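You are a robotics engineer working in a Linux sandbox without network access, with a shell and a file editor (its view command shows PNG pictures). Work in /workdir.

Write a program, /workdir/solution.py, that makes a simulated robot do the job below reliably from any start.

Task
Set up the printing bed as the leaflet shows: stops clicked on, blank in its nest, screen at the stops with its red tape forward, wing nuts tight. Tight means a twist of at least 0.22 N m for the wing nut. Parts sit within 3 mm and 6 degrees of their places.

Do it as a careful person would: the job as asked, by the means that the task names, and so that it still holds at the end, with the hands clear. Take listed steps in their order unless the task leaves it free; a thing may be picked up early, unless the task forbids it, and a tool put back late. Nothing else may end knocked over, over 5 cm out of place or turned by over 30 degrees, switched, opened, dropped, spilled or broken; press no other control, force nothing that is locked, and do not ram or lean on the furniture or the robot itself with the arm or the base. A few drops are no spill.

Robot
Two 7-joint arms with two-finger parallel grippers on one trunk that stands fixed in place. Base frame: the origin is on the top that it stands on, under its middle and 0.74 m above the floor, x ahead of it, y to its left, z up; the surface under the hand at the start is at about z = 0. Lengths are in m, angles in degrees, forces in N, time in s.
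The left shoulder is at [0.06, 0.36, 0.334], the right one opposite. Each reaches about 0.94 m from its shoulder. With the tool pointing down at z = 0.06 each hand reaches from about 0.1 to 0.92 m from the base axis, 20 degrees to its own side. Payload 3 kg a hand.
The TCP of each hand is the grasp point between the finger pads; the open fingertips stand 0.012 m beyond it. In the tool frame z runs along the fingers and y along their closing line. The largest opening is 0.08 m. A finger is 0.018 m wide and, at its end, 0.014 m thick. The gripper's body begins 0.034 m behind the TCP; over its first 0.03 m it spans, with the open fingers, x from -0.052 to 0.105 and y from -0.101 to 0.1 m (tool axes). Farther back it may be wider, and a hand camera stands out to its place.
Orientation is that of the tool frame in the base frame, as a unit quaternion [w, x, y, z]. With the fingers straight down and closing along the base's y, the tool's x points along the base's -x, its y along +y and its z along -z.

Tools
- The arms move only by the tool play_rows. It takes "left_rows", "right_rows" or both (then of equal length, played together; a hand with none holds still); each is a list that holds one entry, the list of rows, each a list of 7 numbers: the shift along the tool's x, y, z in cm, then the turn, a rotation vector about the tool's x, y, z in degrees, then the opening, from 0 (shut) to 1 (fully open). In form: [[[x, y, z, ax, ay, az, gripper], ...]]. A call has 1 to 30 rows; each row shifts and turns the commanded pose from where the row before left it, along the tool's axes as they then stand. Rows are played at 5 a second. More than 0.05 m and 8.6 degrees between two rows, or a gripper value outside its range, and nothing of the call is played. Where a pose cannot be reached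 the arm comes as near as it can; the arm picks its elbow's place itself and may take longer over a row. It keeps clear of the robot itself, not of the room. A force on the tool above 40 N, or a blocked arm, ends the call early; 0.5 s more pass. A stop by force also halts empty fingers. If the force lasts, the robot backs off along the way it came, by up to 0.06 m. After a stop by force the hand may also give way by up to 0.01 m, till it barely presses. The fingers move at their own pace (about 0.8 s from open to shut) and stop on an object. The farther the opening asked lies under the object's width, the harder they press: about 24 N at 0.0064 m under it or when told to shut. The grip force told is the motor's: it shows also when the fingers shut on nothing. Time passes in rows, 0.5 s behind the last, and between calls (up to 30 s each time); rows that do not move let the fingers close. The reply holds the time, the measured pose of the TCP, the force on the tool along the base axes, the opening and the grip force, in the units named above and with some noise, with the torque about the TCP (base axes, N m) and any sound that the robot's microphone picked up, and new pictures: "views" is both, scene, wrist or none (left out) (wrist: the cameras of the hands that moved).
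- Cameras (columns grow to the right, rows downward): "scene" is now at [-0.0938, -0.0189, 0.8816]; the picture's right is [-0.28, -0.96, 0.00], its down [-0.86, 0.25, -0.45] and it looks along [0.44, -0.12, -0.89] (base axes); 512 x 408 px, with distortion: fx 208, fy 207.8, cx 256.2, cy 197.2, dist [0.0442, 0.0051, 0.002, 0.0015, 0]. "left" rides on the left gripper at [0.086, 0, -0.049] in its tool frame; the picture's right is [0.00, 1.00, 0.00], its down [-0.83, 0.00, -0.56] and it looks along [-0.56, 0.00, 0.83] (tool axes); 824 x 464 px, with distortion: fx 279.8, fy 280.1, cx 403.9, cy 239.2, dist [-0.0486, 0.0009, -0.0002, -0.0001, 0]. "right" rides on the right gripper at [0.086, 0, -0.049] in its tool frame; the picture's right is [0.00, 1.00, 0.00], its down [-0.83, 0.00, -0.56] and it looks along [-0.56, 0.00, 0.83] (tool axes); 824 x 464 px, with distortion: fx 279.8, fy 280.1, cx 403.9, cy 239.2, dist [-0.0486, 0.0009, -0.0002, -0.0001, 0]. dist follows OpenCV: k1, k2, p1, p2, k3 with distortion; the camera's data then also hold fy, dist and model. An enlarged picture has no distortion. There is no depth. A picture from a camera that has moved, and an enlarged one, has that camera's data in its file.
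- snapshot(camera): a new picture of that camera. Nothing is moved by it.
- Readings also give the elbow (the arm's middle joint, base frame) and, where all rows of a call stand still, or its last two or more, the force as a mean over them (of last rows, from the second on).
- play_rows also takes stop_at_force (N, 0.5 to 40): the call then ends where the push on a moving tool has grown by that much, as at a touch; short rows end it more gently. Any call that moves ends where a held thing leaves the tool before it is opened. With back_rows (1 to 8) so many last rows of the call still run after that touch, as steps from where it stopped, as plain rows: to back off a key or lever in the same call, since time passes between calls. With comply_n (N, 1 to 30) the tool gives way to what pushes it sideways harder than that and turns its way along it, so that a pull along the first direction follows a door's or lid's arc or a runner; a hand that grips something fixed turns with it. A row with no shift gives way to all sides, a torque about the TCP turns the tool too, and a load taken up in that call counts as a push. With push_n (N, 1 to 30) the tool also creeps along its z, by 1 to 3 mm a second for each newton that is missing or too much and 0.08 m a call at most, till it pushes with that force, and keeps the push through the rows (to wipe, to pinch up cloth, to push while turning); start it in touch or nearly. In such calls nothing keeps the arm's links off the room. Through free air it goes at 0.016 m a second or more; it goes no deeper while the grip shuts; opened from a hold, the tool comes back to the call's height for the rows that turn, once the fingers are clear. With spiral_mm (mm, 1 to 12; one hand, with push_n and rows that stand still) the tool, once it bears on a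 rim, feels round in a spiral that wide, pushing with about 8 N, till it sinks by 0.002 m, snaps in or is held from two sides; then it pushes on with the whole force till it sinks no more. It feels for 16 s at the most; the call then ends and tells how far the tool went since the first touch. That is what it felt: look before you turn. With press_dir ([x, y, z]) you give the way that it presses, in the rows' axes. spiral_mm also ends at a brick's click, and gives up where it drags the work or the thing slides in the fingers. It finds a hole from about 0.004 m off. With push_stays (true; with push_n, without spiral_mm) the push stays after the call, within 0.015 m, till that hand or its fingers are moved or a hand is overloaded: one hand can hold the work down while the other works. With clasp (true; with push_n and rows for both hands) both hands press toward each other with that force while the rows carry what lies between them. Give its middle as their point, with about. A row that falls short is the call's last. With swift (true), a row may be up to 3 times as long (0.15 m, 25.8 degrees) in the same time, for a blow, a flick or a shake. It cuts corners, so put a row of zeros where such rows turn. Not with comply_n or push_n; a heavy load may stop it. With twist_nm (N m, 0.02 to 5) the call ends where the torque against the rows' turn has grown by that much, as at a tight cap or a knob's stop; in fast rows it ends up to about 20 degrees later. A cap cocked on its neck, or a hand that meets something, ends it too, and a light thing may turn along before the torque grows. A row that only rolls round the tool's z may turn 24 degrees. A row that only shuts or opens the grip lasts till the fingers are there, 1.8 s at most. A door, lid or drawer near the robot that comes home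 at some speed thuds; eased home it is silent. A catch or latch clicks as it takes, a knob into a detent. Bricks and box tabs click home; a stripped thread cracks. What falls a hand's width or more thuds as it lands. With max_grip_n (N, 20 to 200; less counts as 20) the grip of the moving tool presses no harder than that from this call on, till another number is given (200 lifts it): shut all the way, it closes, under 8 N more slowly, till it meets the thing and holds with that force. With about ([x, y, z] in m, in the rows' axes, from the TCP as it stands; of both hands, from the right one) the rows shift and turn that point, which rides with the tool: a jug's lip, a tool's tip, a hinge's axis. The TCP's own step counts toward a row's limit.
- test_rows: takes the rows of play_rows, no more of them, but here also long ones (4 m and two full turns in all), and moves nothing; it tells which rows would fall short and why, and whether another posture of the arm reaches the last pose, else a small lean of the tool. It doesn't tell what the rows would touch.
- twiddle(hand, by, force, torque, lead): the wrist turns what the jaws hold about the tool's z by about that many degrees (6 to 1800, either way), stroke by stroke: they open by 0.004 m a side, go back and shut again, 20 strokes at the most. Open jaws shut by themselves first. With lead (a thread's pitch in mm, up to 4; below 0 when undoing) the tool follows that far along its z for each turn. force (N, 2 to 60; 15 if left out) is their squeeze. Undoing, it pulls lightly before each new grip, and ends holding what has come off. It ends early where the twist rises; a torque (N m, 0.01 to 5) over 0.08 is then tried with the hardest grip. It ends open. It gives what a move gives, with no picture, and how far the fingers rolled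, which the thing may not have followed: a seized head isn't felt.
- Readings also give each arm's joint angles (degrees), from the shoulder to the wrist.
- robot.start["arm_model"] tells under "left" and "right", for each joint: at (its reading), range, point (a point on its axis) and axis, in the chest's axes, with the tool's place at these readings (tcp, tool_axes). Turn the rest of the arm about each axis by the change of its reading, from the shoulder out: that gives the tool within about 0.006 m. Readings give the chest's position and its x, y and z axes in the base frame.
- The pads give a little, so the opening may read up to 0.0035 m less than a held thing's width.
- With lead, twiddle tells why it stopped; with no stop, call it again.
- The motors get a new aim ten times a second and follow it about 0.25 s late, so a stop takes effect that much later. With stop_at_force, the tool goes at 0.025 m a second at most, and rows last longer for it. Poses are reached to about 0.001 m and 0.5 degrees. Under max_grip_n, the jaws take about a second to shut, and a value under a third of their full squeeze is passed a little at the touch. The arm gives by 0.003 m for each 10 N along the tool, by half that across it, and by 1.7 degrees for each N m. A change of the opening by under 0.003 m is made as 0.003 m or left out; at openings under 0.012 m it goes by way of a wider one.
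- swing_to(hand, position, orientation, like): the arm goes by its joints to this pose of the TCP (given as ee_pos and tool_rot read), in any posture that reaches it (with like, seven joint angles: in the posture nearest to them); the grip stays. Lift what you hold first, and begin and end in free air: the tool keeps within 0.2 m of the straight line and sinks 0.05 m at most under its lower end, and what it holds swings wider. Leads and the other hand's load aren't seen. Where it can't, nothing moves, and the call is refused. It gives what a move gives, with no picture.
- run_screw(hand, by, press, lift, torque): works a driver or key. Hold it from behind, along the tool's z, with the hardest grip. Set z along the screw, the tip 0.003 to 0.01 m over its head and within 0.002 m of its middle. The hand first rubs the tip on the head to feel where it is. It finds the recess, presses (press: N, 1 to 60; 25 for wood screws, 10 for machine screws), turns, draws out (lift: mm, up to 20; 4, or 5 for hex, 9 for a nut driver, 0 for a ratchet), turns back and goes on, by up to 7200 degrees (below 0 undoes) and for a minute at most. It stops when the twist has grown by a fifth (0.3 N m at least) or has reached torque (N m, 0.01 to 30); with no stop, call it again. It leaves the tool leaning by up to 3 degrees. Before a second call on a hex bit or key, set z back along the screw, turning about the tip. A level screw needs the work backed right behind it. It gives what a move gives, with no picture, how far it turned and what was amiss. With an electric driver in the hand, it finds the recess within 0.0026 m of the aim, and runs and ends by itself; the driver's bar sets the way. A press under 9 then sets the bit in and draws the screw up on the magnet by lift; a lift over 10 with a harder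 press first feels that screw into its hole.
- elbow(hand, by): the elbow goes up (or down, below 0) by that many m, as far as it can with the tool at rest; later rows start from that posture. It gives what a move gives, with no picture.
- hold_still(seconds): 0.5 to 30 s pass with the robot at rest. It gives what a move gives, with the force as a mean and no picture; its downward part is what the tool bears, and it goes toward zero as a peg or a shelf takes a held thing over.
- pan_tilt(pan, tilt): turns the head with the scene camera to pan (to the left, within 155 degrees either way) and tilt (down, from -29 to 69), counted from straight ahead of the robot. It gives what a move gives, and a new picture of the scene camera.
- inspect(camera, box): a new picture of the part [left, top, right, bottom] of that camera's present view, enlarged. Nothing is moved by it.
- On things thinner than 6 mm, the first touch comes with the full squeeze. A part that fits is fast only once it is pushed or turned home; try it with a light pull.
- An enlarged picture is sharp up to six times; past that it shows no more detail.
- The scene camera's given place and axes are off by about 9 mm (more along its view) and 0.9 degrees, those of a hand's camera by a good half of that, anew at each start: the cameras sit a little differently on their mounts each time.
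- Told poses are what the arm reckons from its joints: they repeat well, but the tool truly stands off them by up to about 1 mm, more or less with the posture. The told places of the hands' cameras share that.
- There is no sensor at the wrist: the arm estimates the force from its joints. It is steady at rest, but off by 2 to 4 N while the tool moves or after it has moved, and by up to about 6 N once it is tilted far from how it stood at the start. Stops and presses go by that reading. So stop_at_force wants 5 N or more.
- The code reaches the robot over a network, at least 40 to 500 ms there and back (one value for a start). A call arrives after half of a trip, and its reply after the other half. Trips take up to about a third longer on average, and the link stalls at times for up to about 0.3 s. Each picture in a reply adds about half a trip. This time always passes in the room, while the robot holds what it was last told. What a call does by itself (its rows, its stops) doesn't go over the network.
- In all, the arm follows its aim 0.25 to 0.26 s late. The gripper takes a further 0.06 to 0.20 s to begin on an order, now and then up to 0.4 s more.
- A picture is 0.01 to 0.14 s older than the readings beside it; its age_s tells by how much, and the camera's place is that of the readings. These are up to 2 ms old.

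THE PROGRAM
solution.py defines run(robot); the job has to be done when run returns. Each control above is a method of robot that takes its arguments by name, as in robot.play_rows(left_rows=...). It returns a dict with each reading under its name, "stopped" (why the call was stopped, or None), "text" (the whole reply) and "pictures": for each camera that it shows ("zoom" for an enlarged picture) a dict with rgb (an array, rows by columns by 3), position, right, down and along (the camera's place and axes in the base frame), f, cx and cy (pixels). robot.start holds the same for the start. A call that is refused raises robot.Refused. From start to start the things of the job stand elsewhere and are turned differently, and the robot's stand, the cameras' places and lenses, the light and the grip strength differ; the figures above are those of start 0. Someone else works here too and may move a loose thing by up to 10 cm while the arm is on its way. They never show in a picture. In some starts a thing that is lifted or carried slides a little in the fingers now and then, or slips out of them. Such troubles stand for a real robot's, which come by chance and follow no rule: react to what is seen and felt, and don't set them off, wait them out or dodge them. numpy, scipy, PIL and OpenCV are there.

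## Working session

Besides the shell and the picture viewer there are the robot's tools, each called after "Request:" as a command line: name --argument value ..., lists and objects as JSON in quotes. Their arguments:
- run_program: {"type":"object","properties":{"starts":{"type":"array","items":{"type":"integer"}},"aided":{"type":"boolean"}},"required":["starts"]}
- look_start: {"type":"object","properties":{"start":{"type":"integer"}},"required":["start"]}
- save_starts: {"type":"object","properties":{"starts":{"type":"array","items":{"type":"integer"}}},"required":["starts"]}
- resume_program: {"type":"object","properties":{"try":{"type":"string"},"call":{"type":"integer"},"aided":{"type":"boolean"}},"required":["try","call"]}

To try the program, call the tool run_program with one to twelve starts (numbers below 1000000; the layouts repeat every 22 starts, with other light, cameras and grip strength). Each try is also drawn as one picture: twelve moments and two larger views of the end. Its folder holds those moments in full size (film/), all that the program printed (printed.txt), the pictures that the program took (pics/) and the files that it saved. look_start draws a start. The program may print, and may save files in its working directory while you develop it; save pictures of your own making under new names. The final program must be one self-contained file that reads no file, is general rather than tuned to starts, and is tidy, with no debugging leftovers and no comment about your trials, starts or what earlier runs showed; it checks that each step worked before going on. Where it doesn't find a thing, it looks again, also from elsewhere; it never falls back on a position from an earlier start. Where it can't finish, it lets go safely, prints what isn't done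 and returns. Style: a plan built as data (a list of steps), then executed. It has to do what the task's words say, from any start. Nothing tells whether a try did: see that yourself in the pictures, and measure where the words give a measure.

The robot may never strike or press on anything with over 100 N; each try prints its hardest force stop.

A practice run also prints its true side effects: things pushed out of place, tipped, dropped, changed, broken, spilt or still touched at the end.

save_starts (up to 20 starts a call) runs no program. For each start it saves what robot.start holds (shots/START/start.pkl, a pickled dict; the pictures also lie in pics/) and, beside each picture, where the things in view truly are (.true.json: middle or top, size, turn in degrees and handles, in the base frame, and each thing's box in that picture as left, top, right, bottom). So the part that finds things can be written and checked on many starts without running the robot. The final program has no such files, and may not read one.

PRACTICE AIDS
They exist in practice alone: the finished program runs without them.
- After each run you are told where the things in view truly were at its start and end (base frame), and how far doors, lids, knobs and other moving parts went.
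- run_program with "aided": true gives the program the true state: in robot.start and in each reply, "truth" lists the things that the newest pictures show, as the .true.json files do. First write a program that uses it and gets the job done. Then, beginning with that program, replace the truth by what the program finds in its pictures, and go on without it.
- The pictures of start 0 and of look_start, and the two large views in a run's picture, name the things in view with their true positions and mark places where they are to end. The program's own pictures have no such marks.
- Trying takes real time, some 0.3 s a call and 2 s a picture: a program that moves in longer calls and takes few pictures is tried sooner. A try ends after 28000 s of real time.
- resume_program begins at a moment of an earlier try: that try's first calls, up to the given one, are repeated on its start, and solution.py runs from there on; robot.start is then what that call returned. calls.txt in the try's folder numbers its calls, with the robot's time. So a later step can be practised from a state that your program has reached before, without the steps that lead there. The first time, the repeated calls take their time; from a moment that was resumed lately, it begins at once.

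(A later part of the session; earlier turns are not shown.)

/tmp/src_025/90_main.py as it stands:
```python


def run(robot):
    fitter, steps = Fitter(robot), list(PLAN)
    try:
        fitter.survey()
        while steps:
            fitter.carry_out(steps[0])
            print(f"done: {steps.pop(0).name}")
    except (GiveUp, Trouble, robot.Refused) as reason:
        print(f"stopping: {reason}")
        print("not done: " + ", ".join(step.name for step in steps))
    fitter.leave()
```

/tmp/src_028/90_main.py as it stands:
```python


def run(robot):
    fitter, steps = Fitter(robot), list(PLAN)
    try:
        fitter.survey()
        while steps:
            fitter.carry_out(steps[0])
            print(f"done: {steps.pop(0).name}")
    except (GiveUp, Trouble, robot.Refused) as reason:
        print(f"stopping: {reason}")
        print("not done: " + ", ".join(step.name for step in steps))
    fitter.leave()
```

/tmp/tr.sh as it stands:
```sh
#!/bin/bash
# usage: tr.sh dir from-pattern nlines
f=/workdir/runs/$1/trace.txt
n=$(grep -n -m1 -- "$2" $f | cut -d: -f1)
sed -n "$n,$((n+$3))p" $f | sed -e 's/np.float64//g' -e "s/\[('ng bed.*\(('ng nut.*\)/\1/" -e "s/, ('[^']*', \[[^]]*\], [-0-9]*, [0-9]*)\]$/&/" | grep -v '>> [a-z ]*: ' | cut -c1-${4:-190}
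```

```bash
cd /workdir; cat src/60_crew.py src/70_hands.py
```

```text
# ---------------------------------------------------------------- moving about and keeping track

def hover(pose, height=0.14):
    """Above a pose, and a little back along the fingers if these lean."""
    back = Z - 0.5 * pose[:3, 2]
    return shift(*back / back[2] * height) @ pose


def approach(pose, gap=0.04):
    """The way to a pose from free air."""
    return [hover(raised(pose, gap), 0.1), raised(pose, gap), pose]


def around(point, radius):
    return point[0] - radius, point[0] + radius, point[1] - radius, point[1] + radius


class Bench:
    """The two arms and what is known of the bench."""

    def __init__(self, robot):
        self.arms = [Arm(robot, "left"), Arm(robot, "right")]
        self.skilled = []
        self.bed, self.built, self.land = None, BED, None
        self.loose, self.mounted, self.fixed = [], [], []
        self.overviews, self.met, self.shunned = [], [], []

    def other(self, arm):
        return self.arms[arm is self.arms[0]]

    def bodies(self, but=None):
        bed = [] if self.bed is None else [(self.built, self.bed)]
        return bed + self.fixed + [(thing.kind.shape, thing.pose) for thing in self.loose if thing is not but]

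    def room(self, but=None):
        return Room(self.bodies(but), self.land)

    def rate(self, arm, paths, openings, but=None):
        """The cost of each path, which begins in free air, and the posture to begin it in."""
        room, paths = self.room(but), np.array(paths)
        cost = np.array([max(hand_cost(room, pose, opening) for pose in path[min(1, len(path) - 1):])
                         for path, opening in zip(paths, np.broadcast_to(openings, len(paths)))])
        joints, live = np.zeros((len(paths), 7)), np.isfinite(cost)
        if live.any():
            strain, joints[live] = postures(arm, self.other(arm), room, paths[live])
            cost[live] += strain
        failures = np.array([sum(hand is arm and np.all(np.less(apart(pose, path[-1]), (0.02, 12)))
                                 for hand, pose in self.shunned) for path in paths])
        return cost + np.where(failures > 2, np.inf, 4 * failures), joints

    def rise(self, arm):
        """Straight up out of the work, then on into free air."""
        missing = 0.17 - arm.aim[2, 3]
        if missing > 0.02:
            first = raised(arm.aim, min(0.04, missing / 2))
            arm.play(arm.line(arm.aim, first, 0.02) + arm.line(first, hover(first, 0.17 - first[2, 3])))

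    def go(self, arm, pose, joints, load=()):
        """Out of the work, and through free air to a pose."""
        self.rise(arm)
        stops = route(arm, self.other(arm), self.room(), joints, load)
        for start, end in zip(stops, stops[1:]):
            arm.glide(start, end, pose if end is stops[-1] else None)

    def park(self, arm):
        if apart(arm.aim, arm.home)[0] > 0.01:
            self.go(arm, arm.home, arm.home_joints)

    def travel(self, arm, pose, joints, load=()):
        self.park(self.other(arm))
        self.go(arm, pose, joints, load)

    def come_over(self, arm, path, joints, load=()):
        """To the beginning of a path, making sure that the rest of it is in reach."""
        self.shunned.append((arm, path[-1]))
        self.travel(arm, path[0], joints, load)
        if not arm.reaches(path[1:]):
            raise Trouble(f"the {arm.name} hand would fall short")
        self.shunned.pop()

    def visit(self, arms, poses):
        """Takes whichever arm suits best to the pose that suits it best; returns that arm or None."""
        rated = [(cost, joints, arm, pose) for arm in arms
                 for cost, joints, pose in zip(*self.rate(arm, [[pose] for pose in poses], 0.08), poses)]
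        cost, joints, arm, pose = min(rated, key=lambda entry: entry[0])
        try:
            if np.isfinite(cost):
                self.travel(arm, pose, joints)
                arm.rest()
                return arm
        except Trouble:
            pass
        return None

    # ---- the bed

    def spot_bed(self, view, area):
        for _, point, yaw in sightings(view, BEDS, area, 0.3)[:3]:
            guess = flat(point[0], point[1], yaw) @ at(0, -12, 0)
            fit = Fit([view], self.built, guess, reaches=(16, 12, 8, 5, 3, 2))
            if fit.quality > 0.35:
                self.bed = fit.pose
                return True
        return False

    def find_bed(self):
        area = (0.05, 0.75, -1.0, 1.0)
        for arm in self.arms:
            self.park(arm)
        if any(self.spot_bed(arm.look(), area) for arm in self.arms):
            return
        for y in (0, 0.45, -0.45):
            arm = self.visit(self.arms, [tool_at((0.36, y, 0.45), 0, 20)])
            if arm and self.spot_bed(arm.look(), area):
                return
        raise Trouble("the bed is not to be seen")

    def learn_camera(self, arm):
        """Looks at the bed from several sides, to learn how the camera truly sits on this hand."""
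        views, mounts = [], []
        for yaw, pitch, distance in ((0, 34, 0.27), (-70, -8, 0.24), (0, -8, 0.22), (70, -8, 0.24), (170, 20, 0.22)):
            poses = []
            for swerve in (0, -25, 25):
                tool = tool_at((0, 0, 0), yaw + swerve, pitch)
                camera = tool @ arm.mount
                poses.append(shift(*moved(self.bed, [0, 0.012, 0.03]) - distance * camera[:3, 2] - camera[:3, 3]) @ tool)
            if self.visit([arm], [raised(pose, max(0, 0.17 - pose[2, 3])) for pose in poses]):
                views.append(arm.look())
                mounts.append(step_of(inverse(arm.pose @ arm.mount) @ views[-1].told))
        if len(views) >= 2:
            bed, fix, quality = calibrate(views, self.bed, 1.5 * MM if self.skilled else 20 * MM)
            if quality > 0.45:
                arm.mount, arm.fix = arm.mount @ nudge(np.mean(mounts, 0)), fix
                self.bed = flat(*bed[:2, 3], yaw_of(bed))
                self.skilled.append(arm)

    def refit_bed(self, views, others=()):
        """The bed's pose as these views show it; it is loose, and may have shifted."""
        others, spread = [*others, *self.bodies()[1:]], np.array([0.01, 0.01, 0.001, 0.004, 0.004, 0.1])
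        fit = max((Fit(views, self.built, self.bed, spread, reaches, others=others)
                   for reaches in ((4, 2.5, 1.2, 0.7), (10, 6, 4, 2.5, 1.2, 0.7))), key=QUALITY)
        if fit.quality < 0.3:
            return None
        self.bed = flat(*fit.pose[:2, 3], yaw_of(fit.pose))
        return fit.pose

    # ---- the loose parts

    def supports(self, view, kind, point, yaw):
        """Frames on the known surfaces that would bear a thing which shows at the point."""
        room, eye, frames = Room(self.bodies()), view.pose[:3, 3], []
        feet = np.array([[a * kind.patch[0], b * kind.patch[1], 0] for a in (0, -1, 1) for b in (0, -1, 1)]) * MM
        for level in (0, BLOCK, PLATE, PLATE + 5, PADS + 1, RAIL + 0.5, RAIL + 10.7):
            x, y, _ = eye + (point - eye) * (eye[2] - (level + kind.patch[2]) * MM) / (eye[2] - point[2])
            frame = flat(x, y, yaw, level * MM)
            under, over = room.gaps(moved(frame, [feet - 1 * MM * Z, feet + 2 * MM * Z]))
            if ((under < 0.6 * MM) & (over > 0)).any() or kind is BLANKS and level == BLOCK:
                frames.append(frame)
        return frames

    def close_look(self, arm, thing):
        size = np.hypot(*thing.kind.patch[:2]) * MM + 12 * MM
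        return arm.look_at(np.vstack([moved(thing.base, circle(0, 0, 0, size, 8)), thing.corners]))

    def spares(self, kind):
        return [thing for thing in self.loose if thing.kind is kind]

    def places(self, kind):
        """Where the known parts of this kind are, loose or on the bed."""
        return ([thing.pose for thing in self.spares(kind)]
                + [self.bed @ seat for other, seat in self.mounted if other is kind])

    def is_known(self, kind, frame):
        return any(np.linalg.norm((pose - frame)[:2, 3]) < 15 * MM for pose in self.places(kind))

    def scan(self, arm, kinds, area, least):
        """Adds the parts of these kinds that the arm's camera shows in the area."""
        view = arm.look()
        for kind in kinds:
            for _, point, yaw in sightings(view, kind, area, least, self.bodies()[least < 0.4:])[:6]:
                frames = self.supports(view, kind, point, yaw)
                if len(self.places(kind)) == kind.number or not frames or self.is_known(kind, frames[0]):
                    continue
                close = self.close_look(arm, Thing(kind, kind.lies[0], frames[0]))
                thing = recognise(close, kind, frames, self.bodies())
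                if thing.quality > SURE and not self.is_known(kind, thing.frame):
                    self.loose.append(thing)
                    self.met.append((kind.shape, thing.pose))
        return view

    def lookouts(self, wide):
        """Poses that overlook the bench round the bed."""
        middle = self.bed[1, 3]
        stands = [(0.35, middle + side, 0.38, 0) for side in (0.28, 0, -0.3)]
        if wide:
            stands += [(0.3, middle + side, 0.3, yaw) for side, yaw in ((0.2, 180), (-0.25, 180), (-0.5, 0), (0.42, 0))]
        return [[tool_at(stand[:3], stand[3] + swerve, 22) for swerve in (0, -20, 20)] for stand in stands]

    def search_area(self):
        return 0.0, 0.72, self.bed[1, 3] - 0.66, self.bed[1, 3] + 0.62

    def survey(self):
        for _ in range(3):
            if not self.skilled:
                self.find_bed()
                for arm in sorted(self.arms, key=lambda arm: abs(arm.home[1, 3] - self.bed[1, 3])):
                    self.learn_camera(arm)
        if not self.skilled:
            raise GiveUp("neither camera shows the bed well")
        self.met.append((BED, self.bed))
        for poses in self.lookouts(wide=False):
            arm = self.visit(self.skilled, poses)
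            if arm:
                self.overviews.append(self.scan(arm, PARTS, self.search_area(), 0.5))
        self.land = Land(self.overviews, self.met)

    def seek(self, kind, near):
        """Looks for a part of this kind, first round the given point, ever less choosy about its colour."""
        known = len(self.spares(kind))
        for least, wide in ((0.5, False), (0.2, True), (0.07, True)):
            for poses in sorted(self.lookouts(wide), key=lambda poses: abs(poses[0][1, 3] - near[1])):
                arm = self.visit(self.skilled, poses)
                if arm:
                    self.scan(arm, [kind], self.search_area(), least)
                if len(self.spares(kind)) > known:
                    self.land = Land(self.overviews, self.met)
                    return True
        return False


# ---------------------------------------------------------------- picking up and putting down

class Way(NamedTuple):
    cost: float
    arm: Arm
    thing: Thing
    grasp: Grasp
    joints: np.ndarray


class Load:
    """A part in a hand; `pose` is its pose in the tool's frame, and `meant` the one that the grasp was to give."""

    def __init__(self, arm, thing, grasp):
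        self.arm, self.kind, self.lie, self.grasp = arm, thing.kind, thing.lie, grasp
        self.pose, self.meant = inverse(arm.pose) @ thing.pose, inverse(grasp.tool) @ thing.lie.pose
        self.use, self.setbacks = grasp.use, 0

    @property
    def corners(self):
        return moved(self.pose, self.kind.shape.corners)

    @property
    def tilt(self):
        """How far it has turned in the pads, about their closing line, in degrees."""
        return float(np.degrees(step_of(self.pose @ inverse(self.meant))[4]))

    def is_lost(self):
        return self.arm.width < 2 * MM


def way_in(step, bed, yaw, held):
    """The tool's poses that lead a held part into its seat."""
    return [shift(*bed[:3, :3] @ offset * MM) @ bed @ step.seat @ turn(Z, yaw) @ inverse(held) for offset in step.way_in]


class Hands(Bench):
    """Takes the loose parts up, and sets them down where and as they can be taken better."""

    IN_HAND = np.array([0.003, 0.0003, 0.003, 0.02, 0.1, 0.02])
    HIGH, LOW = 0.1, 0.035

    def __init__(self, robot):
        super().__init__(robot)
        self.load, self.detours, self.headroom = None, 0, self.HIGH

    def stoop(self, step):
        """Where no hand can come over a seat from high above, the hands are to come in low."""
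        if self.headroom == self.LOW:
            raise GiveUp(f"no hand reaches the place of the {step.name}")
        self.headroom = self.LOW
        raise Trouble("the place cannot be reached from high above")

    def seatings(self, arm, step, helds):
        """For each pose in the hand and each turn of the seat: the cost, the first posture and the path.

        The path begins where the part leaves the camera a view of the bed.
        """
        paths = []
        for held, yaw in itertools.product(helds, step.turns):
            poses = way_in(step, self.bed, yaw, held)
            aside = shift(*1.5 * (poses[0] @ held - poses[0])[:2, 3])
            above = hover(poses[0], self.headroom)
            paths.append([aside @ above, above, poses[0], raised(poses[-1], 1 * MM)])
        paths = np.array(paths)
        _, first, which = np.unique(paths.round(3).reshape(len(paths), -1) + 0.0, True, True, axis=0)
        cost, joints = self.rate(arm, paths[first], step.release * MM)
        shape = len(helds), len(step.turns)
        return cost[which].reshape(shape), joints[which].reshape(*shape, 7), paths.reshape(*shape, -1, 4, 4)

    def handicaps(self, step):
        """For each arm and grasp, what seating the part costs beyond the cheapest way."""
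        lie = step.kind.lies[0]
        grasps = [grasp for grasp in lie.grasps if grasp.use == "fit"]
        helds = [inverse(grasp.tool) @ lie.pose for grasp in grasps]
        costs = {(arm, id(grasp)): cost for arm in self.skilled
                 for grasp, cost in zip(grasps, self.seatings(arm, step, helds)[0].min(1))}
        least = min(costs.values())
        if not np.isfinite(least):
            self.stoop(step)
        return {key: cost - least for key, cost in costs.items()}

    def ways(self, pairs, handicaps, but=None):
        """The feasible ways to take a thing up by its grasp, with what it costs to bring it to its seat."""
        ways, onward = [], {"right": 2.0, "tip": 2.0, "shunt": 6.0 + 4 * self.detours}
        for arm in self.skilled if pairs else []:
            cost, joints = self.rate(arm, [approach(thing.frame @ grasp.tool) for thing, grasp in pairs],
                                     [grasp.gape for _, grasp in pairs], but)
            cost += [grasp.cost + (onward.get(grasp.use) or handicaps[arm, id(grasp)]) for _, grasp in pairs]
            ways += [Way(c, arm, *pair, j) for c, pair, j in zip(cost, pairs, joints) if np.isfinite(c)]
        return ways

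    def fetch(self, step):
        if len(self.places(step.kind)) < step.kind.number:
            self.seek(step.kind, self.bed[:3, 3])
        if not self.spares(step.kind):
            raise GiveUp(f"no {step.kind.name} is to be seen")
        handicaps = self.handicaps(step)
        for grasps in (Thing.grasps, Thing.snatches):
            ways = [way for thing in self.spares(step.kind)
                    for way in self.ways([(thing, grasp) for grasp in grasps(thing)], handicaps, but=thing)]
            if ways:
                return self.take(*min(ways, key=lambda way: way.cost)[1:])
        self.loose.remove(self.spares(step.kind)[0])
        raise Trouble(f"no hand can take the {step.kind.name} where it lies")

    def locate(self, arm, thing, closely):
        """The thing as it lies now; if that is not as it was, the plan is off."""
        kind, others = thing.kind, self.bodies(thing)
        view = self.close_look(arm, thing)
        found = max((settle([view], thing, (*rough, 3, 2, 1.2, 0.7), others, give)
                     for rough in ((), (8, 5)) for give in (0, 0.5 * MM)), key=QUALITY)
        nearby = [at(x, y, 0) @ thing.base for x in (-4, 4) for y in (-4, 4)]
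        for frames, enough in (([thing.base], SURE + 0.05 if closely else 1), (nearby, SURE + 0.05)):
            if found.quality < enough:
                rival = recognise(view, kind, frames, others)
                found = rival if rival.quality > found.quality + 0.05 else oriented([view], found, others)
        self.loose.remove(thing)
        if found.quality < SURE:
            self.rise(arm)
            count = len(self.loose)
            self.scan(arm, [kind], around(thing.frame[:3, 3], 0.16), 0.4)
            self.loose[count:] = [as_known(other, thing) for other in self.loose[count:]]
            raise Trouble(f"the {kind.name} is not where it was")
        found = as_known(found, thing)
        self.loose.append(found)
        distance, angle = apart(thing.frame, found.frame)
        if found.lie.grasps is not thing.lie.grasps or distance > 8 * MM or angle > 12:
            raise Trouble(f"the {kind.name} lies otherwise than it seemed")
        return found

    def take(self, arm, thing, grasp, joints):
        self.come_over(arm, approach(thing.frame @ grasp.tool), joints)
        arm.grip(grasp.gape)
        thing = self.locate(arm, thing, closely=False)
        self.shunned.append((arm, thing.frame @ grasp.tool))
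        arm.reach(raised(thing.frame @ grasp.tool, 0.04), 0.03)
        thing = self.locate(arm, thing, closely=True)
        goal = thing.frame @ grasp.tool
        arm.creep(raised(goal, 0.02))
        arm.creep(goal, stop_at_force=12)
        if apart(arm.pose, goal)[0] > 2.5 * MM:
            raise Trouble(f"the fingers met something on the way to the {thing.kind.name}")
        if grasp.dip:
            arm.skim(goal[2, 3] - grasp.dip)
        load = Load(arm, thing, grasp)
        if arm.grip(0)["stopped"]:
            arm.grip(0)
        least = 8 * MM if grasp.use == "shunt" else grasp.width - 4 * MM
        if not least < arm.width < grasp.width + 2.5 * MM:
            arm.grip(grasp.gape)
            raise Trouble(f"the fingers did not close on the {thing.kind.name} as they should")
        if thing.base[2, 3] > (PLATE - 2) * MM and not arm.ease(raised(arm.aim, 0.026)):
            arm.let_go(grasp.gape)
            raise Trouble(f"the {thing.kind.name} is caught on the bed")
        self.shunned.pop()
        self.loose.remove(thing)
        self.load = load
        if thing.kind is BLANKS and abs(thing.base[2, 3] - BLOCK * MM) < 1 * MM:
            self.fixed.append((WOOD, thing.base))
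        self.rise(arm)
        self.mind_load()

    def mind_load(self, view=None):
        """Sees how the part sits in the fingers; it may have slid in them or out of them."""
        load = self.load
        arm, shape = load.arm, load.kind.shape
        if load.is_lost():
            raise Trouble(f"the {load.kind.name} has slipped out of the fingers")
        view = view or arm.look_at(moved(arm.pose @ load.pose, shape.corners * 1.3))

        def fitted(start, reaches):
            return Fit([view], shape, view.tool @ start, self.IN_HAND, reaches, view.tool, self.bodies())

        fit = fitted(load.pose, (3, 2, 1.2, 0.6, 0.4))
        if fit.quality < 0.5 or apart(fit.pose, view.tool @ load.pose)[0] > 2 * MM:
            starts = [at(x, 0, z) @ turn(Y, tilt) @ load.pose for x in (-5, 0, 5) for z in (0, 6) for tilt in (-15, 0, 15)]
            start = max((fitted(start, (4, 2.5, 1.2)) for start in [*starts, load.meant]), key=QUALITY)
            fit = max(fit, fitted(inverse(view.tool) @ start.pose, (1.2, 0.6, 0.4)), key=QUALITY)
        if fit.quality > 0.3:
            load.pose = inverse(view.tool) @ fit.pose
        if load.use == "fit" and (fit.quality < 0.3 or abs(load.tilt) > 12):
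            load.use = "shunt"
            raise Trouble(f"the {load.kind.name} sits badly in the fingers")
        return fit.pose

    def free_spots(self, arm, radius):
        """Bare places on the bench within this arm's reach, some of them handy for it and some for the other."""
        points = ground((0.1, 0.66, self.bed[1, 3] - 0.6, self.bed[1, 3] + 0.6), 0.01, 4 * MM)
        space = 0.01 * ndimage.distance_transform_edt(np.pad(self.room().gaps(points) > 3.5 * MM, 1))[1:-1, 1:-1]
        own, far = (np.linalg.norm(points[..., :2] - hand.chain.points[0, :2], axis=2) for hand in (arm, self.other(arm)))
        merit = 3 * np.minimum(space - radius, 0.09) - 0.3 * np.linalg.norm(points - self.bed[:3, 3], axis=2)
        merit[(space < radius + 0.025) | (points[..., 0] < 0.2) | (np.minimum(own, far) < 0.24) | (own > 0.8)] = -np.inf
        spots = []
        for spread in [own, np.maximum(own, far)] * 4:
            if np.isfinite(merit.max()):
                spots.append(points[np.unravel_index((merit - np.abs(spread - 0.42)).argmax(), merit.shape)] * [1, 1, 0])
                merit[np.linalg.norm(points - spots[-1], axis=2) < 0.07] = -np.inf
        return spots

    def landing(self, spot, yaw):
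        """The tool's pose that sets the load down on the spot, and the thing that then rests there."""
        load = self.load
        lie = {"right": load.kind.lies[0], "tip": STOP_ON_SIDE}.get(load.use, load.lie)
        tool = tool_at((0, 0, 0), yaw, np.clip(load.grasp.pitch - load.tilt, -30, 45))
        lowest = min(moved(tool, load.corners)[:, 2].min(), moved(tool, hand_skin(0.0)[0])[:, 2].min() - 0.8 * MM)
        middle = moved(tool, load.corners.mean(0))
        tool = shift(*spot[:2] - middle[:2], 0.2 * MM - lowest) @ tool
        spins = ROUND if load.use == "tip" else [0]
        frame = max((tool @ load.pose @ turn(Z, spin) @ inverse(lie.pose) for spin in spins), key=lambda f: f[2, 2])
        return tool, Thing(load.kind, lie, flat(*frame[:2, 3], yaw_of(frame)))

    def put_down(self, step):
        """Sets the load down, upright if it was taken for that, where it can best be taken again."""
        load = self.load
        arm, gape = load.arm, load.grasp.gape
        radius = np.hypot(*load.kind.patch[:2]) * MM
        choices = [(spot, yaw) for spot in self.free_spots(arm, radius) for yaw in ROUND]
        if not choices:
            raise Trouble("there is no room on the bench")
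        tools, things = zip(*(self.landing(*choice) for choice in choices))
        cost, joints = self.rate(arm, [approach(tool) for tool in tools], gape)
        best = (np.argsort(cost.reshape(-1, len(ROUND)))[:, :4] + np.arange(0, len(cost), len(ROUND))[:, None]).ravel()
        pairs = [(things[k], grasp) for k in best for grasp in things[k].grasps()
                 if grasp.use != "shunt" and np.isfinite(cost[k])]
        ways = self.ways(pairs, self.handicaps(step))
        onward = [min([20] + [way.cost for way in ways if way.thing is things[k]]) for k in best]
        chosen = best[np.argmin(cost[best] + onward)]
        if not np.isfinite(cost[chosen]):
            raise Trouble("no bare place is in reach")
        self.come_over(arm, approach(tools[chosen]), joints[chosen], load.corners)
        arm.rest()
        if load.setbacks < 6:
            self.check_bare(arm, choices[chosen][0], radius + 0.02)
        arm.reach(raised(tools[chosen], 0.025), 0.03)
        self.mind_load()
        tool, thing = self.landing(*choices[chosen])
        arm.creep(raised(tool, 0.008))
        arm.ease(raised(arm.aim, tool[2, 3] - arm.pose[2, 3]))
        arm.let_go(gape)
        self.load, self.detours = None, self.detours + 1
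        self.loose.append(thing)
        self.rise(arm)

    def check_bare(self, arm, spot, radius):
        view, corners = arm.look(), self.load.corners / MM
        held = Shape([box(*np.c_[corners.min(0) - 8, corners.max(0) + 8].ravel()), box(*[-30, 30] * 3)])
        points = ground(around(spot, radius), CELL, 0)
        tone, shown = from_above(view, points, self.bodies())
        shown &= ~view.blocked(points.reshape(-1, 3), [(held, view.tool)]).reshape(shown.shape)
        strange = ndimage.binary_opening(shown & (evidence("bench", tone) < 0.1), np.ones((4, 4), bool))
        if strange.any():
            self.fixed.append((PATCH, shift(*points[strange].mean(0))))
            raise Trouble("something lies on the chosen place")
```

```bash
cd /workdir; cat src/80_job.py src/90_main.py
```

```text
# ---------------------------------------------------------------- the job

class Fitter(Hands):
    """Carries the plan's steps out; `seated` is the pose on the bed of a part whose step is yet to be finished."""

    NUT_GRIP = 17 * MM
    TIGHT = 0.42  # N m: what the task asks, and more than the torque reading may be off

    def __init__(self, robot):
        super().__init__(robot)
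        self.seated, self.working, self.refusal = None, None, robot.Refused

    def sight_bed(self, arm, others=()):
        """Makes sure from above that the bed stands where it stood."""
        before, view = self.bed, arm.look()
        if self.refit_bed([view], others) is None and not self.spot_bed(view, around(before[:3, 3], 0.3)):
            self.find_bed()
            raise Trouble("the bed was out of sight")
        if np.any(np.greater(apart(before, self.bed), (0.012, 6))):
            raise Trouble("the bed has shifted")

    def make_room(self):
        """Draws the bed out a little by its rail, if a hand could not turn between a stud and a pillar."""
        studs = moved(self.bed, np.array([(*stud, 0) for stud in STUDS]) * MM)
        away = min((stud[:2] - pillar[:2] for stud in studs for pillar in PILLARS), key=np.linalg.norm)
        pull = shift(*away / np.linalg.norm(away) * 0.03)
        plate = moved(pull @ self.bed, ground((-0.139, 0.14, -0.092, 0.117), 4 * MM, 6 * MM))
        if np.linalg.norm(away) > 0.22 or Room(self.bodies()[1:], self.land).gaps(plate).min() < 5 * MM:
            return
        paths = [approach(self.bed @ tool_at((x * MM, 88.4 * MM, 39 * MM), yaw, pitch))
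                 for x in (-20, 0, 20) for yaw in (0, 180) for pitch in (0, -20, 20)]
        rated = [(*entry, arm) for arm in self.skilled for entry in zip(*self.rate(arm, paths, 0.07), paths)]
        cost, joints, path, arm = min(rated, key=operator.itemgetter(0))
        if np.isfinite(cost):
            self.come_over(arm, [*path, pull @ path[-1]], joints)
            arm.grip(0.07)
            self.sight_bed(arm)
            arm.reach(path[1], 0.03)
            arm.reach(path[2], 0.01)
            try:
                arm.grip(0)
                arm.move(pull @ arm.aim, 3 * MM)
            finally:
                self.bed = arm.pose @ inverse(path[2]) @ self.bed
                arm.grip(0.07)
            self.rise(arm)
            self.sight_bed(arm)

    def line_up(self, step, yaw):
        """Brings the load over its seat by sight; returns the way in."""
        arm, shape = self.load.arm, self.load.kind.shape
        for _ in range(4):
            poses = arm.pose @ self.load.pose, self.bed @ step.seat @ turn(Z, yaw)
            close = arm.look_at(np.vstack([moved(pose, shape.corners * 1.3) for pose in poses]))
            bed = self.refit_bed([close, arm.look()], [(shape, self.mind_load(close))])
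            if bed is None:
                raise Trouble("the bed does not show well")
            way = way_in(step, bed, yaw, self.load.pose)
            error = step_of(inverse(arm.pose @ self.load.pose) @ way[0] @ self.load.pose)
            arm.creep(way[0])
            if np.hypot(*error[:2]) < 1.2 * MM and np.linalg.norm(error[3:]) < 0.025:
                break
        return way

    def lower(self, step, way):
        """Leads the load into its seat, by feel where it bears on a rim; returns whether it went in."""
        arm = self.load.arm
        seated = way[-1][2, 3] + (step.slack - step.way_in[-1][2]) * MM
        arm.creep(way[1])
        bias = arm.aim @ inverse(arm.pose)
        all(arm.ease(bias @ goal) for goal in way[2:])
        for _ in range(2):
            if arm.pose[2, 3] > seated:
                arm.feel()
        return arm.pose[2, 3] < seated

    def place(self, step):
        load = self.load
        arm = load.arm
        cost, joints, paths = (rated[0] for rated in self.seatings(arm, step, [load.pose]))
        chosen = cost.argmin()
        if not np.isfinite(cost[chosen]):
            load.use = "shunt"
            raise Trouble(f"the {load.kind.name} cannot be seated as it is held")
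        self.come_over(arm, paths[chosen], joints[chosen], load.corners)
        arm.rest()
        self.sight_bed(arm, [(load.kind.shape, self.mind_load())])
        if apart(arm.aim, paths[chosen, 1])[0] > 0.02:
            arm.reach(paths[chosen, 1])
        for _ in range(2):
            arm.reach(raised(way_in(step, self.bed, step.turns[chosen], load.pose)[0], 4 * MM), 0.03)
            way = self.line_up(step, step.turns[chosen])
            arm.heard = ""
            if self.lower(step, way) or not arm.ease(raised(arm.aim, way[0][2, 3] - arm.aim[2, 3])):
                self.seated, self.working = inverse(self.bed) @ arm.pose @ load.pose, arm
                self.load = None
                return arm.let_go(step.release * MM)
        self.shunned.append((arm, paths[chosen, -1]))
        raise Trouble(f"the {load.kind.name} does not go in")

    def retrieve(self, step):
        """Looks for a part that has left the fingers; right over its seat it may have fallen in."""
        load, self.load = self.load, None
        arm, part = load.arm, inverse(self.bed) @ load.arm.pose @ load.pose
        offset = (part - step.seat)[:3, 3] / MM
        if np.hypot(*offset[:2]) < 3 and offset[2] < step.way_in[1][2] + 1:
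            self.seated, self.working = part, arm
            return arm.grip(step.release * MM)
        arm.grip(load.grasp.gape)
        self.rise(arm)
        self.scan(arm, [load.kind], around(arm.pose[:3, 3], 0.25), 0.2)
        if len(self.places(load.kind)) < load.kind.number:
            self.seek(load.kind, arm.pose[:3, 3])

    def click(self, step):
        """Presses a stop home with the shut fingertips."""
        arm = self.working
        tips = moved(arm.aim, np.array([[-9, 0, 12], [9, 0, 12]]) * MM)
        lowest = tips[tips[:, 2] < tips[:, 2].min() + 2 * MM].mean(0)
        touch = shift(*moved(self.bed @ step.seat, [0, 0, 10 * MM]) - lowest) @ arm.aim
        proud = max(0, (self.seated - step.seat)[2, 3])
        for _ in range(2):
            if "snap" not in arm.heard:
                arm.reach(raised(arm.aim, max(0, touch[2, 3] + proud + 10 * MM - arm.aim[2, 3])), 0.015)
                arm.grip(0)
                arm.creep(raised(touch, proud + 3 * MM))
                idle = arm.force[2]
                while "snap" not in arm.heard and arm.force[2] - idle < 31 and arm.aim[2, 3] > touch[2, 3] - 16 * MM:
                    if arm.move(raised(arm.aim, -2 * MM if arm.force[2] < 24 else -1 * MM), 1.1 * MM)["stopped"]:
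                        break
                arm.move(raised(touch, proud + 8 * MM), 0.01)
        if "snap" not in arm.heard:
            self.confirm(step)
            self.loose.append(Thing(STOPS, STOP_ON_HEAD, self.bed @ step.seat @ at(0, 0, -10)))
            self.seated = None
            raise Trouble("the stop sits on its pin but does not click, so it is to be turned over")
        self.seated = step.seat

    def sight_nut(self, arm, step):
        """The nut on its stud; it may have lagged behind the fingers."""
        nut = self.bed @ self.seated
        view = arm.look_at(moved(nut, NUT.corners * 1.6))
        spread, others = np.array([0.003, 0.003, 0.0015, 0, 0, 0.3]), self.bodies()
        fits = [Fit([view], NUT, nut @ turn(Z, lag), spread, (4, 2.5, 1.2, 0.6), others=others) for lag in (0, 20, 40)]
        if max(fit.quality for fit in fits) < CERTAIN:
            fits += [Fit([view], NUT, raised(nut, rise * MM) @ turn(Z, lag), spread, (4, 2.5, 1.2, 0.6), others=others)
                     for lag in range(0, 180, 30) for rise in (-3, 0, 3)]
        fit = max(fits, key=QUALITY)
        if fit.quality < 0.3:
            if (self.seated - step.seat)[2, 3] > 5 * MM:
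                self.seated = None
            raise Trouble("the wing nut does not show on its stud")
        self.bed = shift(*(fit.pose - self.bed @ step.seat)[:2, 3]) @ self.bed
        self.seated = inverse(self.bed) @ fit.pose
        return fit.pose

    def stand_over_nut(self, step):
        """Takes an open hand down round the nut; returns the arm and the yaw where its strokes end."""
        nut, rated = self.bed @ self.seated, []
        stations = (1.4 * self.headroom, 180), (0, 180), (0, 215), (0, 120), (0, 60), (0, 0)
        paths = [[tool_at(nut[:3, 3] + (self.NUT_GRIP + height) * Z, yaw + back) for height, back in stations]
                 for yaw in ROUND]
        for arm in self.skilled:
            cost, joints = self.rate(arm, paths, step.release * MM)
            rated += zip(cost + 0.3 * (arm is not self.working), joints, paths, itertools.repeat(arm))
        cost, joints, path, arm = min(rated, key=lambda entry: entry[0])
        if not np.isfinite(cost):
            self.stoop(step)
        self.come_over(arm, path, joints)
        self.working = arm
        arm.grip(step.release * MM)
        self.sight_bed(arm, [(NUT, nut)])
        self.seated = at(*(step.seat - self.seated)[:2, 3] / MM, 0) @ self.seated
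        arm.reach(tool_at((self.bed @ self.seated)[:3, 3] + (self.NUT_GRIP + 0.025) * Z, yaw_of(path[1])), 0.03)
        return arm, path[-1]

    def screw_down(self, step):
        """Turns the nut by its hub and wings, half a turn a stroke, till it is down and tight.

        Each grip leans a little toward where the stud stood at first, so that the loose bed does not wander.
        """
        arm, last = self.stand_over_nut(step)
        idle, anchor = [0.0], self.bed @ step.seat
        for _ in range(30):
            nut = self.sight_nut(arm, step)
            nut = shift(*np.clip((anchor - nut)[:2, 3], -1 * MM, 1 * MM)) @ nut
            down = (self.seated - step.seat)[2, 3] < 2 * MM
            stroke = (yaw_of(nut) + 90 - yaw_of(last) - 35) % 180 + 35
            arm.creep(tool_at(nut[:3, 3] + self.NUT_GRIP * Z, yaw_of(last) + stroke))
            if not arm.reaches([arm.aim @ turn(Z, stroke / 2), arm.aim @ turn(Z, stroke)]):
                self.shunned.append((arm, last))
                raise Trouble("the wrist has no room to turn")
            try:
                tight, turned = self.turn_nut(arm, stroke, down, np.median(idle))
                idle += [] if down or tight else [arm.twist]
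            finally:
                arm.grip(step.release * MM)
            self.seated = raised(self.seated, -turned / 360 * MM) @ turn(Z, -turned)
            if tight and down:
                return
            arm.play(arm.roll(stroke - turned - 180))
        raise Trouble("the wing nut does not come tight")

    def turn_nut(self, arm, stroke, gently, idle):
        """Shuts the hand and rolls it; returns whether the nut is tight and how far the hand went.

        It is tight when the torque stays well above the idle one, or when the wings wedge the jaws apart.
        """
        arm.grip(0)
        if not 10 * MM < arm.width < 16 * MM:
            return False, 0.0
        start, turned, twists = arm.pose, 0.0, [0.0]
        for _ in range(30):
            gently |= bool(arm.play(arm.roll(min(10 if gently else 360, stroke - turned), 1 * MM),
                                    **({} if gently else {"twist_nm": 0.5}))["stopped"])
            turned = (yaw_of(start) - yaw_of(arm.pose) + 45) % 360 - 45
            twists.append(arm.twist - idle)
            if np.mean(twists[-2:]) > self.TIGHT or arm.width > 16.5 * MM:
                return True, turned
            if turned > stroke - 5:
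                break
        return False, turned

    def confirm(self, step):
        """Checks by sight that the part sits in its seat; if not, it counts as loose again."""
        arm, kind = self.working, step.kind
        arm.move(raised(arm.aim, max(0, step.seat[2, 3] + 0.06 - arm.aim[2, 3])), 0.02)
        seat = min((step.seat @ turn(Z, yaw) for yaw in step.turns), key=lambda seat: apart(seat, self.seated)[1])
        close = arm.look_at(moved(self.bed @ seat, kind.shape.corners * 1.5))
        bed = self.refit_bed([close, arm.look()], [(kind.shape, self.bed @ seat)])
        bed = self.bed if bed is None else bed
        spread = np.array([0.003, 0.003, 0.001, 0.02, 0.02, 0.1 if kind.lies[0].period else 0])
        fit = Fit([close], kind.shape, bed @ seat, spread, (3, 2, 1, 0.6), others=self.bodies())
        distance, angle = apart(fit.pose, bed @ seat)
        if fit.quality < 0.35 or distance > 2.2 * MM or angle > 4:
            frame, self.seated = fit.pose @ inverse(kind.lies[0].pose), None
            self.loose.append(Thing(kind, kind.lies[0], flat(*frame[:2, 3], yaw_of(frame), frame[2, 3])))
            raise Trouble(f"the {kind.name} does not sit right")
        self.seated = seat

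    def carry_out(self, step):
        self.detours, self.headroom = 0, self.HIGH
        for _ in range(45):
            try:
                if self.seated is not None:
                    getattr(self, step.finish)(step)
                    self.mounted.append((step.kind, self.seated))
                    self.built, self.seated = self.built.joined(step.kind.shape, self.seated), None
                    return
                if self.load is None:
                    self.fetch(step)
                elif self.load.is_lost():
                    self.retrieve(step)
                elif self.load.use == "fit" and self.load.setbacks < 2:
                    self.place(step)
                else:
                    self.put_down(step)
            except (Trouble, self.refusal) as trouble:
                print(f"{step.name}: {trouble}")
                if self.load:
                    self.load.setbacks += 1
                    self.load.arm.rest(1.0)
        raise GiveUp(f"too many setbacks with the {step.name}")

    def leave(self):
        """Lets go of any load where the bench bears it, and takes the hands clear."""
        if self.load:
            arm = self.load.arm
            arm.move(raised(arm.aim, -moved(arm.aim, self.load.corners)[:, 2].min()), 0.02, stop_at_force=8)
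            arm.let_go(self.load.grasp.gape)
        for arm in self.arms:
            try:
                self.park(arm)
            except Trouble as trouble:
                print(trouble)


def run(robot):
    fitter, steps = Fitter(robot), list(PLAN)
    try:
        fitter.survey()
        with contextlib.suppress(Trouble):
            fitter.make_room()
        while steps:
            fitter.carry_out(steps[0])
            print(f"done: {steps.pop(0).name}")
    except (GiveUp, Trouble, robot.Refused) as reason:
        print(f"stopping: {reason}")
        print("not done: " + ", ".join(step.name for step in steps))
    fitter.leave()
```

```bash
cd /workdir; grep -n "" runs/033_start15/printed.txt | head -40; /tmp/tr.sh 033_start15 "done: second front stop" 70 220 || grep -n "blank" runs/033_start15/trace.txt | head
```

```text
1:blank: the blank sits badly in the fingers
2:blank: the blank is not where it was
3:stopping: no blank is to be seen
4:not done: blank, screen, first strap, second strap, first wing nut, second wing nut
5:END real 953
[ 261.5 #181]  ways blank/0(239.0,45.8,12.0 y123.8) q0.95 14 {'rfit': (5.3), 'rshunt': (6.4), 'lfit': (3.9), 'lshunt': (7.2)}
[ 261.5 #181] TAKE left blank/0(239.0,45.8,12.0 y123.8) q0.95 fit tool (239.0,45.8,25.0 y-56.2 p0)
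[ 266.8 #183]  swing left True (239.0,45.8,165.0 y-56.2 p0) [ 14 -20  52 162  28  34 -16] off plan 0.0
[ 268.9 #186]   recognise blank/0(238.7,46.8,12.1 y124.0) q0.84
[ 268.9 #186]   located blank/0(238.7,46.8,12.0 y124.0) q0.85 [(' blank', [239, 46, 15], -56, 0)]
[ 271.2 #188]   located blank/0(238.7,47.0,12.0 y124.0) q0.96 [(' blank', [239, 46, 15], -56, 0)]
[ 276.7 #191]   shut 54.0 (238.8,47.1,24.5 y-56.1 p-0) F [ 0.  -1.  -0.1]
[ 278.9 #193] TROUBLE the blank sits badly in the fingers ('ng nut', [235, -393, 8], -15, 90)]
[ 278.9 #193]   held q0.15 w45.2 [0. 0. 0.] [-0.  0. -0.] tilt -0.1
[ 287.3 #197]  swing left True (380.0,360.0,600.0 y-0.0 p-20) [ -3 -23   2 100   0 123  -1] off plan 0.0
[ 289.9 #198]  swing right True (350.0,135.0,380.0 y-20.0 p-22) [ 50   6   3 104  21  77  67] off plan 2.0
[ 294.4 #201]  swing right True (350.0,-145.0,380.0 y20.0 p-22) [ 36 -21  -2 131   4  91  13] off plan 1.0
[ 299.0 #204]  swing right True (350.0,-445.0,380.0 y-20.0 p-22) [ -6 -32  -9 139  -2  94   7] off plan 0.0
[ 300.3 #207]   recognise blank/0(84.6,-399.0,12.0 y48.8) q0.07
[ 305.0 #208]  swing right True (300.0,55.0,300.0 y160.0 p-22) [ 60 -10   6 136 -26  55 -79] off plan 2.0
[ 306.3 #211]   recognise blank/0(11.4,-503.5,0.0 y57.9) q0.26
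[ 306.3 #212]   recognise blank/0(104.4,-366.0,12.0 y54.3) q0.07
[ 306.3 #213]   recognise blank/0(94.2,-317.7,12.0 y141.4) q0.11
[ 306.3 #214]   recognise blank/0(6.3,301.3,0.0 y-11.1) q0.26
[ 306.3 #215]   recognise blank/0(39.4,298.4,0.0 y-3.1) q0.06
[ 313.1 #216]  swing right True (380.0,-360.0,600.0 y-0.0 p-20) [ -2 -23   2 100   0 123  -1] off plan 1.0
[ 315.0 #217]  swing left True (350.0,135.0,380.0 y-20.0 p-22) [  1 -23  30 130  14  93   4] off plan 1.0
[ 316.3 #220]   recognise blank/0(637.7,-1.3,12.0 y3.8) q0.13
[ 316.3 #221]   recognise blank/0(603.7,-31.2,12.0 y89.8) q0.36
[ 316.3 #222]   recognise blank/0(58.7,-469.1,0.0 y68.7) q0.21
[ 316.3 #223]   recognise blank/0(92.7,-331.3,0.0 y135.1) q0.08
[ 316.3 #224]   recognise blank/0(615.0,-92.0,0.0 y94.4) q0.16
[ 316.3 #225]   recognise blank/0(103.2,-374.1,0.0 y62.1) q0.11
[ 322.7 #226]  swing left True (380.0,360.0,600.0 y-0.0 p-20) [ -3 -23   2 100   0 123  -1] off plan 0.0
[ 324.6 #227]  swing right True (350.0,-145.0,380.0 y20.0 p-22) [ 32 -20   2 131   5  92  12] off plan 1.0
[ 325.9 #230]   recognise blank/0(610.0,-198.7,0.0 y89.7) q0.30
[ 325.9 #231]   recognise blank/0(700.2,-720.7,0.0 y123.6) q0.25
[ 325.9 #232]   recognise blank/0(720.2,39.5,0.0 y-0.5) q0.18
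[ 325.9 #233]   recognise blank/0(612.5,-20.7,-0.0 y91.5) q0.24
[ 325.9 #234]   recognise blank/0(633.0,11.4,12.0 y18.9) q0.29
[ 325.9 #235]   recognise blank/0(609.0,-349.3,-0.0 y89.7) q0.34
[ 332.4 #236]  swing right True (380.0,-360.0,600.0 y-0.0 p-20) [ -2 -23   2 100   1 123  -1] off plan 0.0
[ 334.9 #237]  swing left True (300.0,275.0,300.0 y-20.0 p-22) [-27 -50  42 154  22  90 -27] off plan 2.0
[ 336.2 #240]   recognise blank/0(74.0,313.5,-0.0 y40.8) q0.09
[ 336.2 #241]   recognise blank/0(35.7,273.0,0.0 y46.9) q0.04
[ 336.2 #241]  route via [ 46  12  43 109 -44  88 -69]
[ 342.1 #242]  swing left True (214.1,-159.5,330.7 y-166.0 p-38) [ 46  12  43 109 -44  88 -69] off plan 0.0
[ 344.3 #243]  swing left True (300.0,-395.0,300.0 y160.0 p-22) [  67   42   15   66  -31   64 -112] off plan 1.0
[ 345.6 #246]   recognise blank/0(601.1,-219.9,12.0 y89.8) q0.30
[ 345.6 #247]   recognise blank/0(608.1,-168.4,0.0 y89.9) q0.28
[ 345.6 #248]   recognise blank/0(601.0,-251.9,12.0 y89.8) q0.28
[ 345.6 #249]   recognise blank/0(80.0,-401.2,-0.0 y45.0) q0.10
[ 345.6 #250]   recognise blank/0(607.8,-16.9,0.0 y93.9) q0.15
[ 345.6 #251]   recognise blank/0(608.4,-61.9,0.0 y89.8) q0.32
[ 345.6 #251]  route via [ 59  21  14  80  32 159  14]
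[ 356.8 #252]  swing left True (122.1,-38.1,519.3 y-63.1 p-67) [ 60  21  13  80  32 160  14] off plan 1.0
[ 359.5 #253]  swing left True (380.0,360.0,600.0 y-0.0 p-20) [ -2 -23   2 100   0 123  -1] off plan 0.0
[ 361.6 #254]  swing right True (350.0,-445.0,380.0 y-20.0 p-22) [-18 -31   1 140   2  94   2] off plan 0.0
[ 362.9 #257]   recognise blank/0(79.6,-399.1,0.0 y49.0) q0.07
[ 362.9 #258]   recognise blank/0(611.1,-206.0,0.0 y87.9) q0.21
[ 362.9 #259]   recognise blank/0(710.6,-738.1,0.0 y30.0) q0.10
[ 362.9 #260]   recognise blank/0(105.1,-362.7,12.0 y90.1) q0.03
[ 362.9 #261]   recognise blank/0(602.2,-169.8,12.0 y89.7) q0.27
[ 362.9 #262]   recognise blank/0(720.3,88.1,0.0 y-3.5) q0.17
[ 369.2 #263]  swing right True (300.0,-645.0,300.0 y-20.0 p-22) [-44 -16  -1 139 -10  78 -21] off plan 0.0
[ 370.4 #266]   recognise blank/0(602.7,-206.1,12.0 y89.7) q0.26
[ 370.4 #267]   recognise blank/0(611.2,-231.2,0.0 y87.3) q0.21
[ 370.4 #268]   recognise blank/0(608.3,-333.4,0.0 y89.7) q0.48
[ 370.4 #268] RETRIEVED False blank/0(608.3,-333.4,0.0 y89.7) q0.48 [(' blank', [239, 47, 15], -56, 0)]
[ 370.4 #268]  ways blank/0(608.3,-333.4,0.0 y89.7) q0.48 14 {}
[ 370.4 #268]  ways blank/0(608.3,-333.4,0.0 y89.7) q0.48 18 {'rshunt': (11.1)}
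[ 370.4 #268] TAKE right blank/0(608.3,-333.4,0.0 y89.7) q0.48 shunt tool (608.3,-333.1,16.6 y-90.3 p-35)
[ 376.5 #269]  swing right True (608.2,-353.4,156.6 y-90.3 p-35) [-44  23  38 124  30  46  60] off plan 2.0
[ 378.2 #272]   recognise blank/0(598.9,-336.5,0.1 y92.6) q0.16
```

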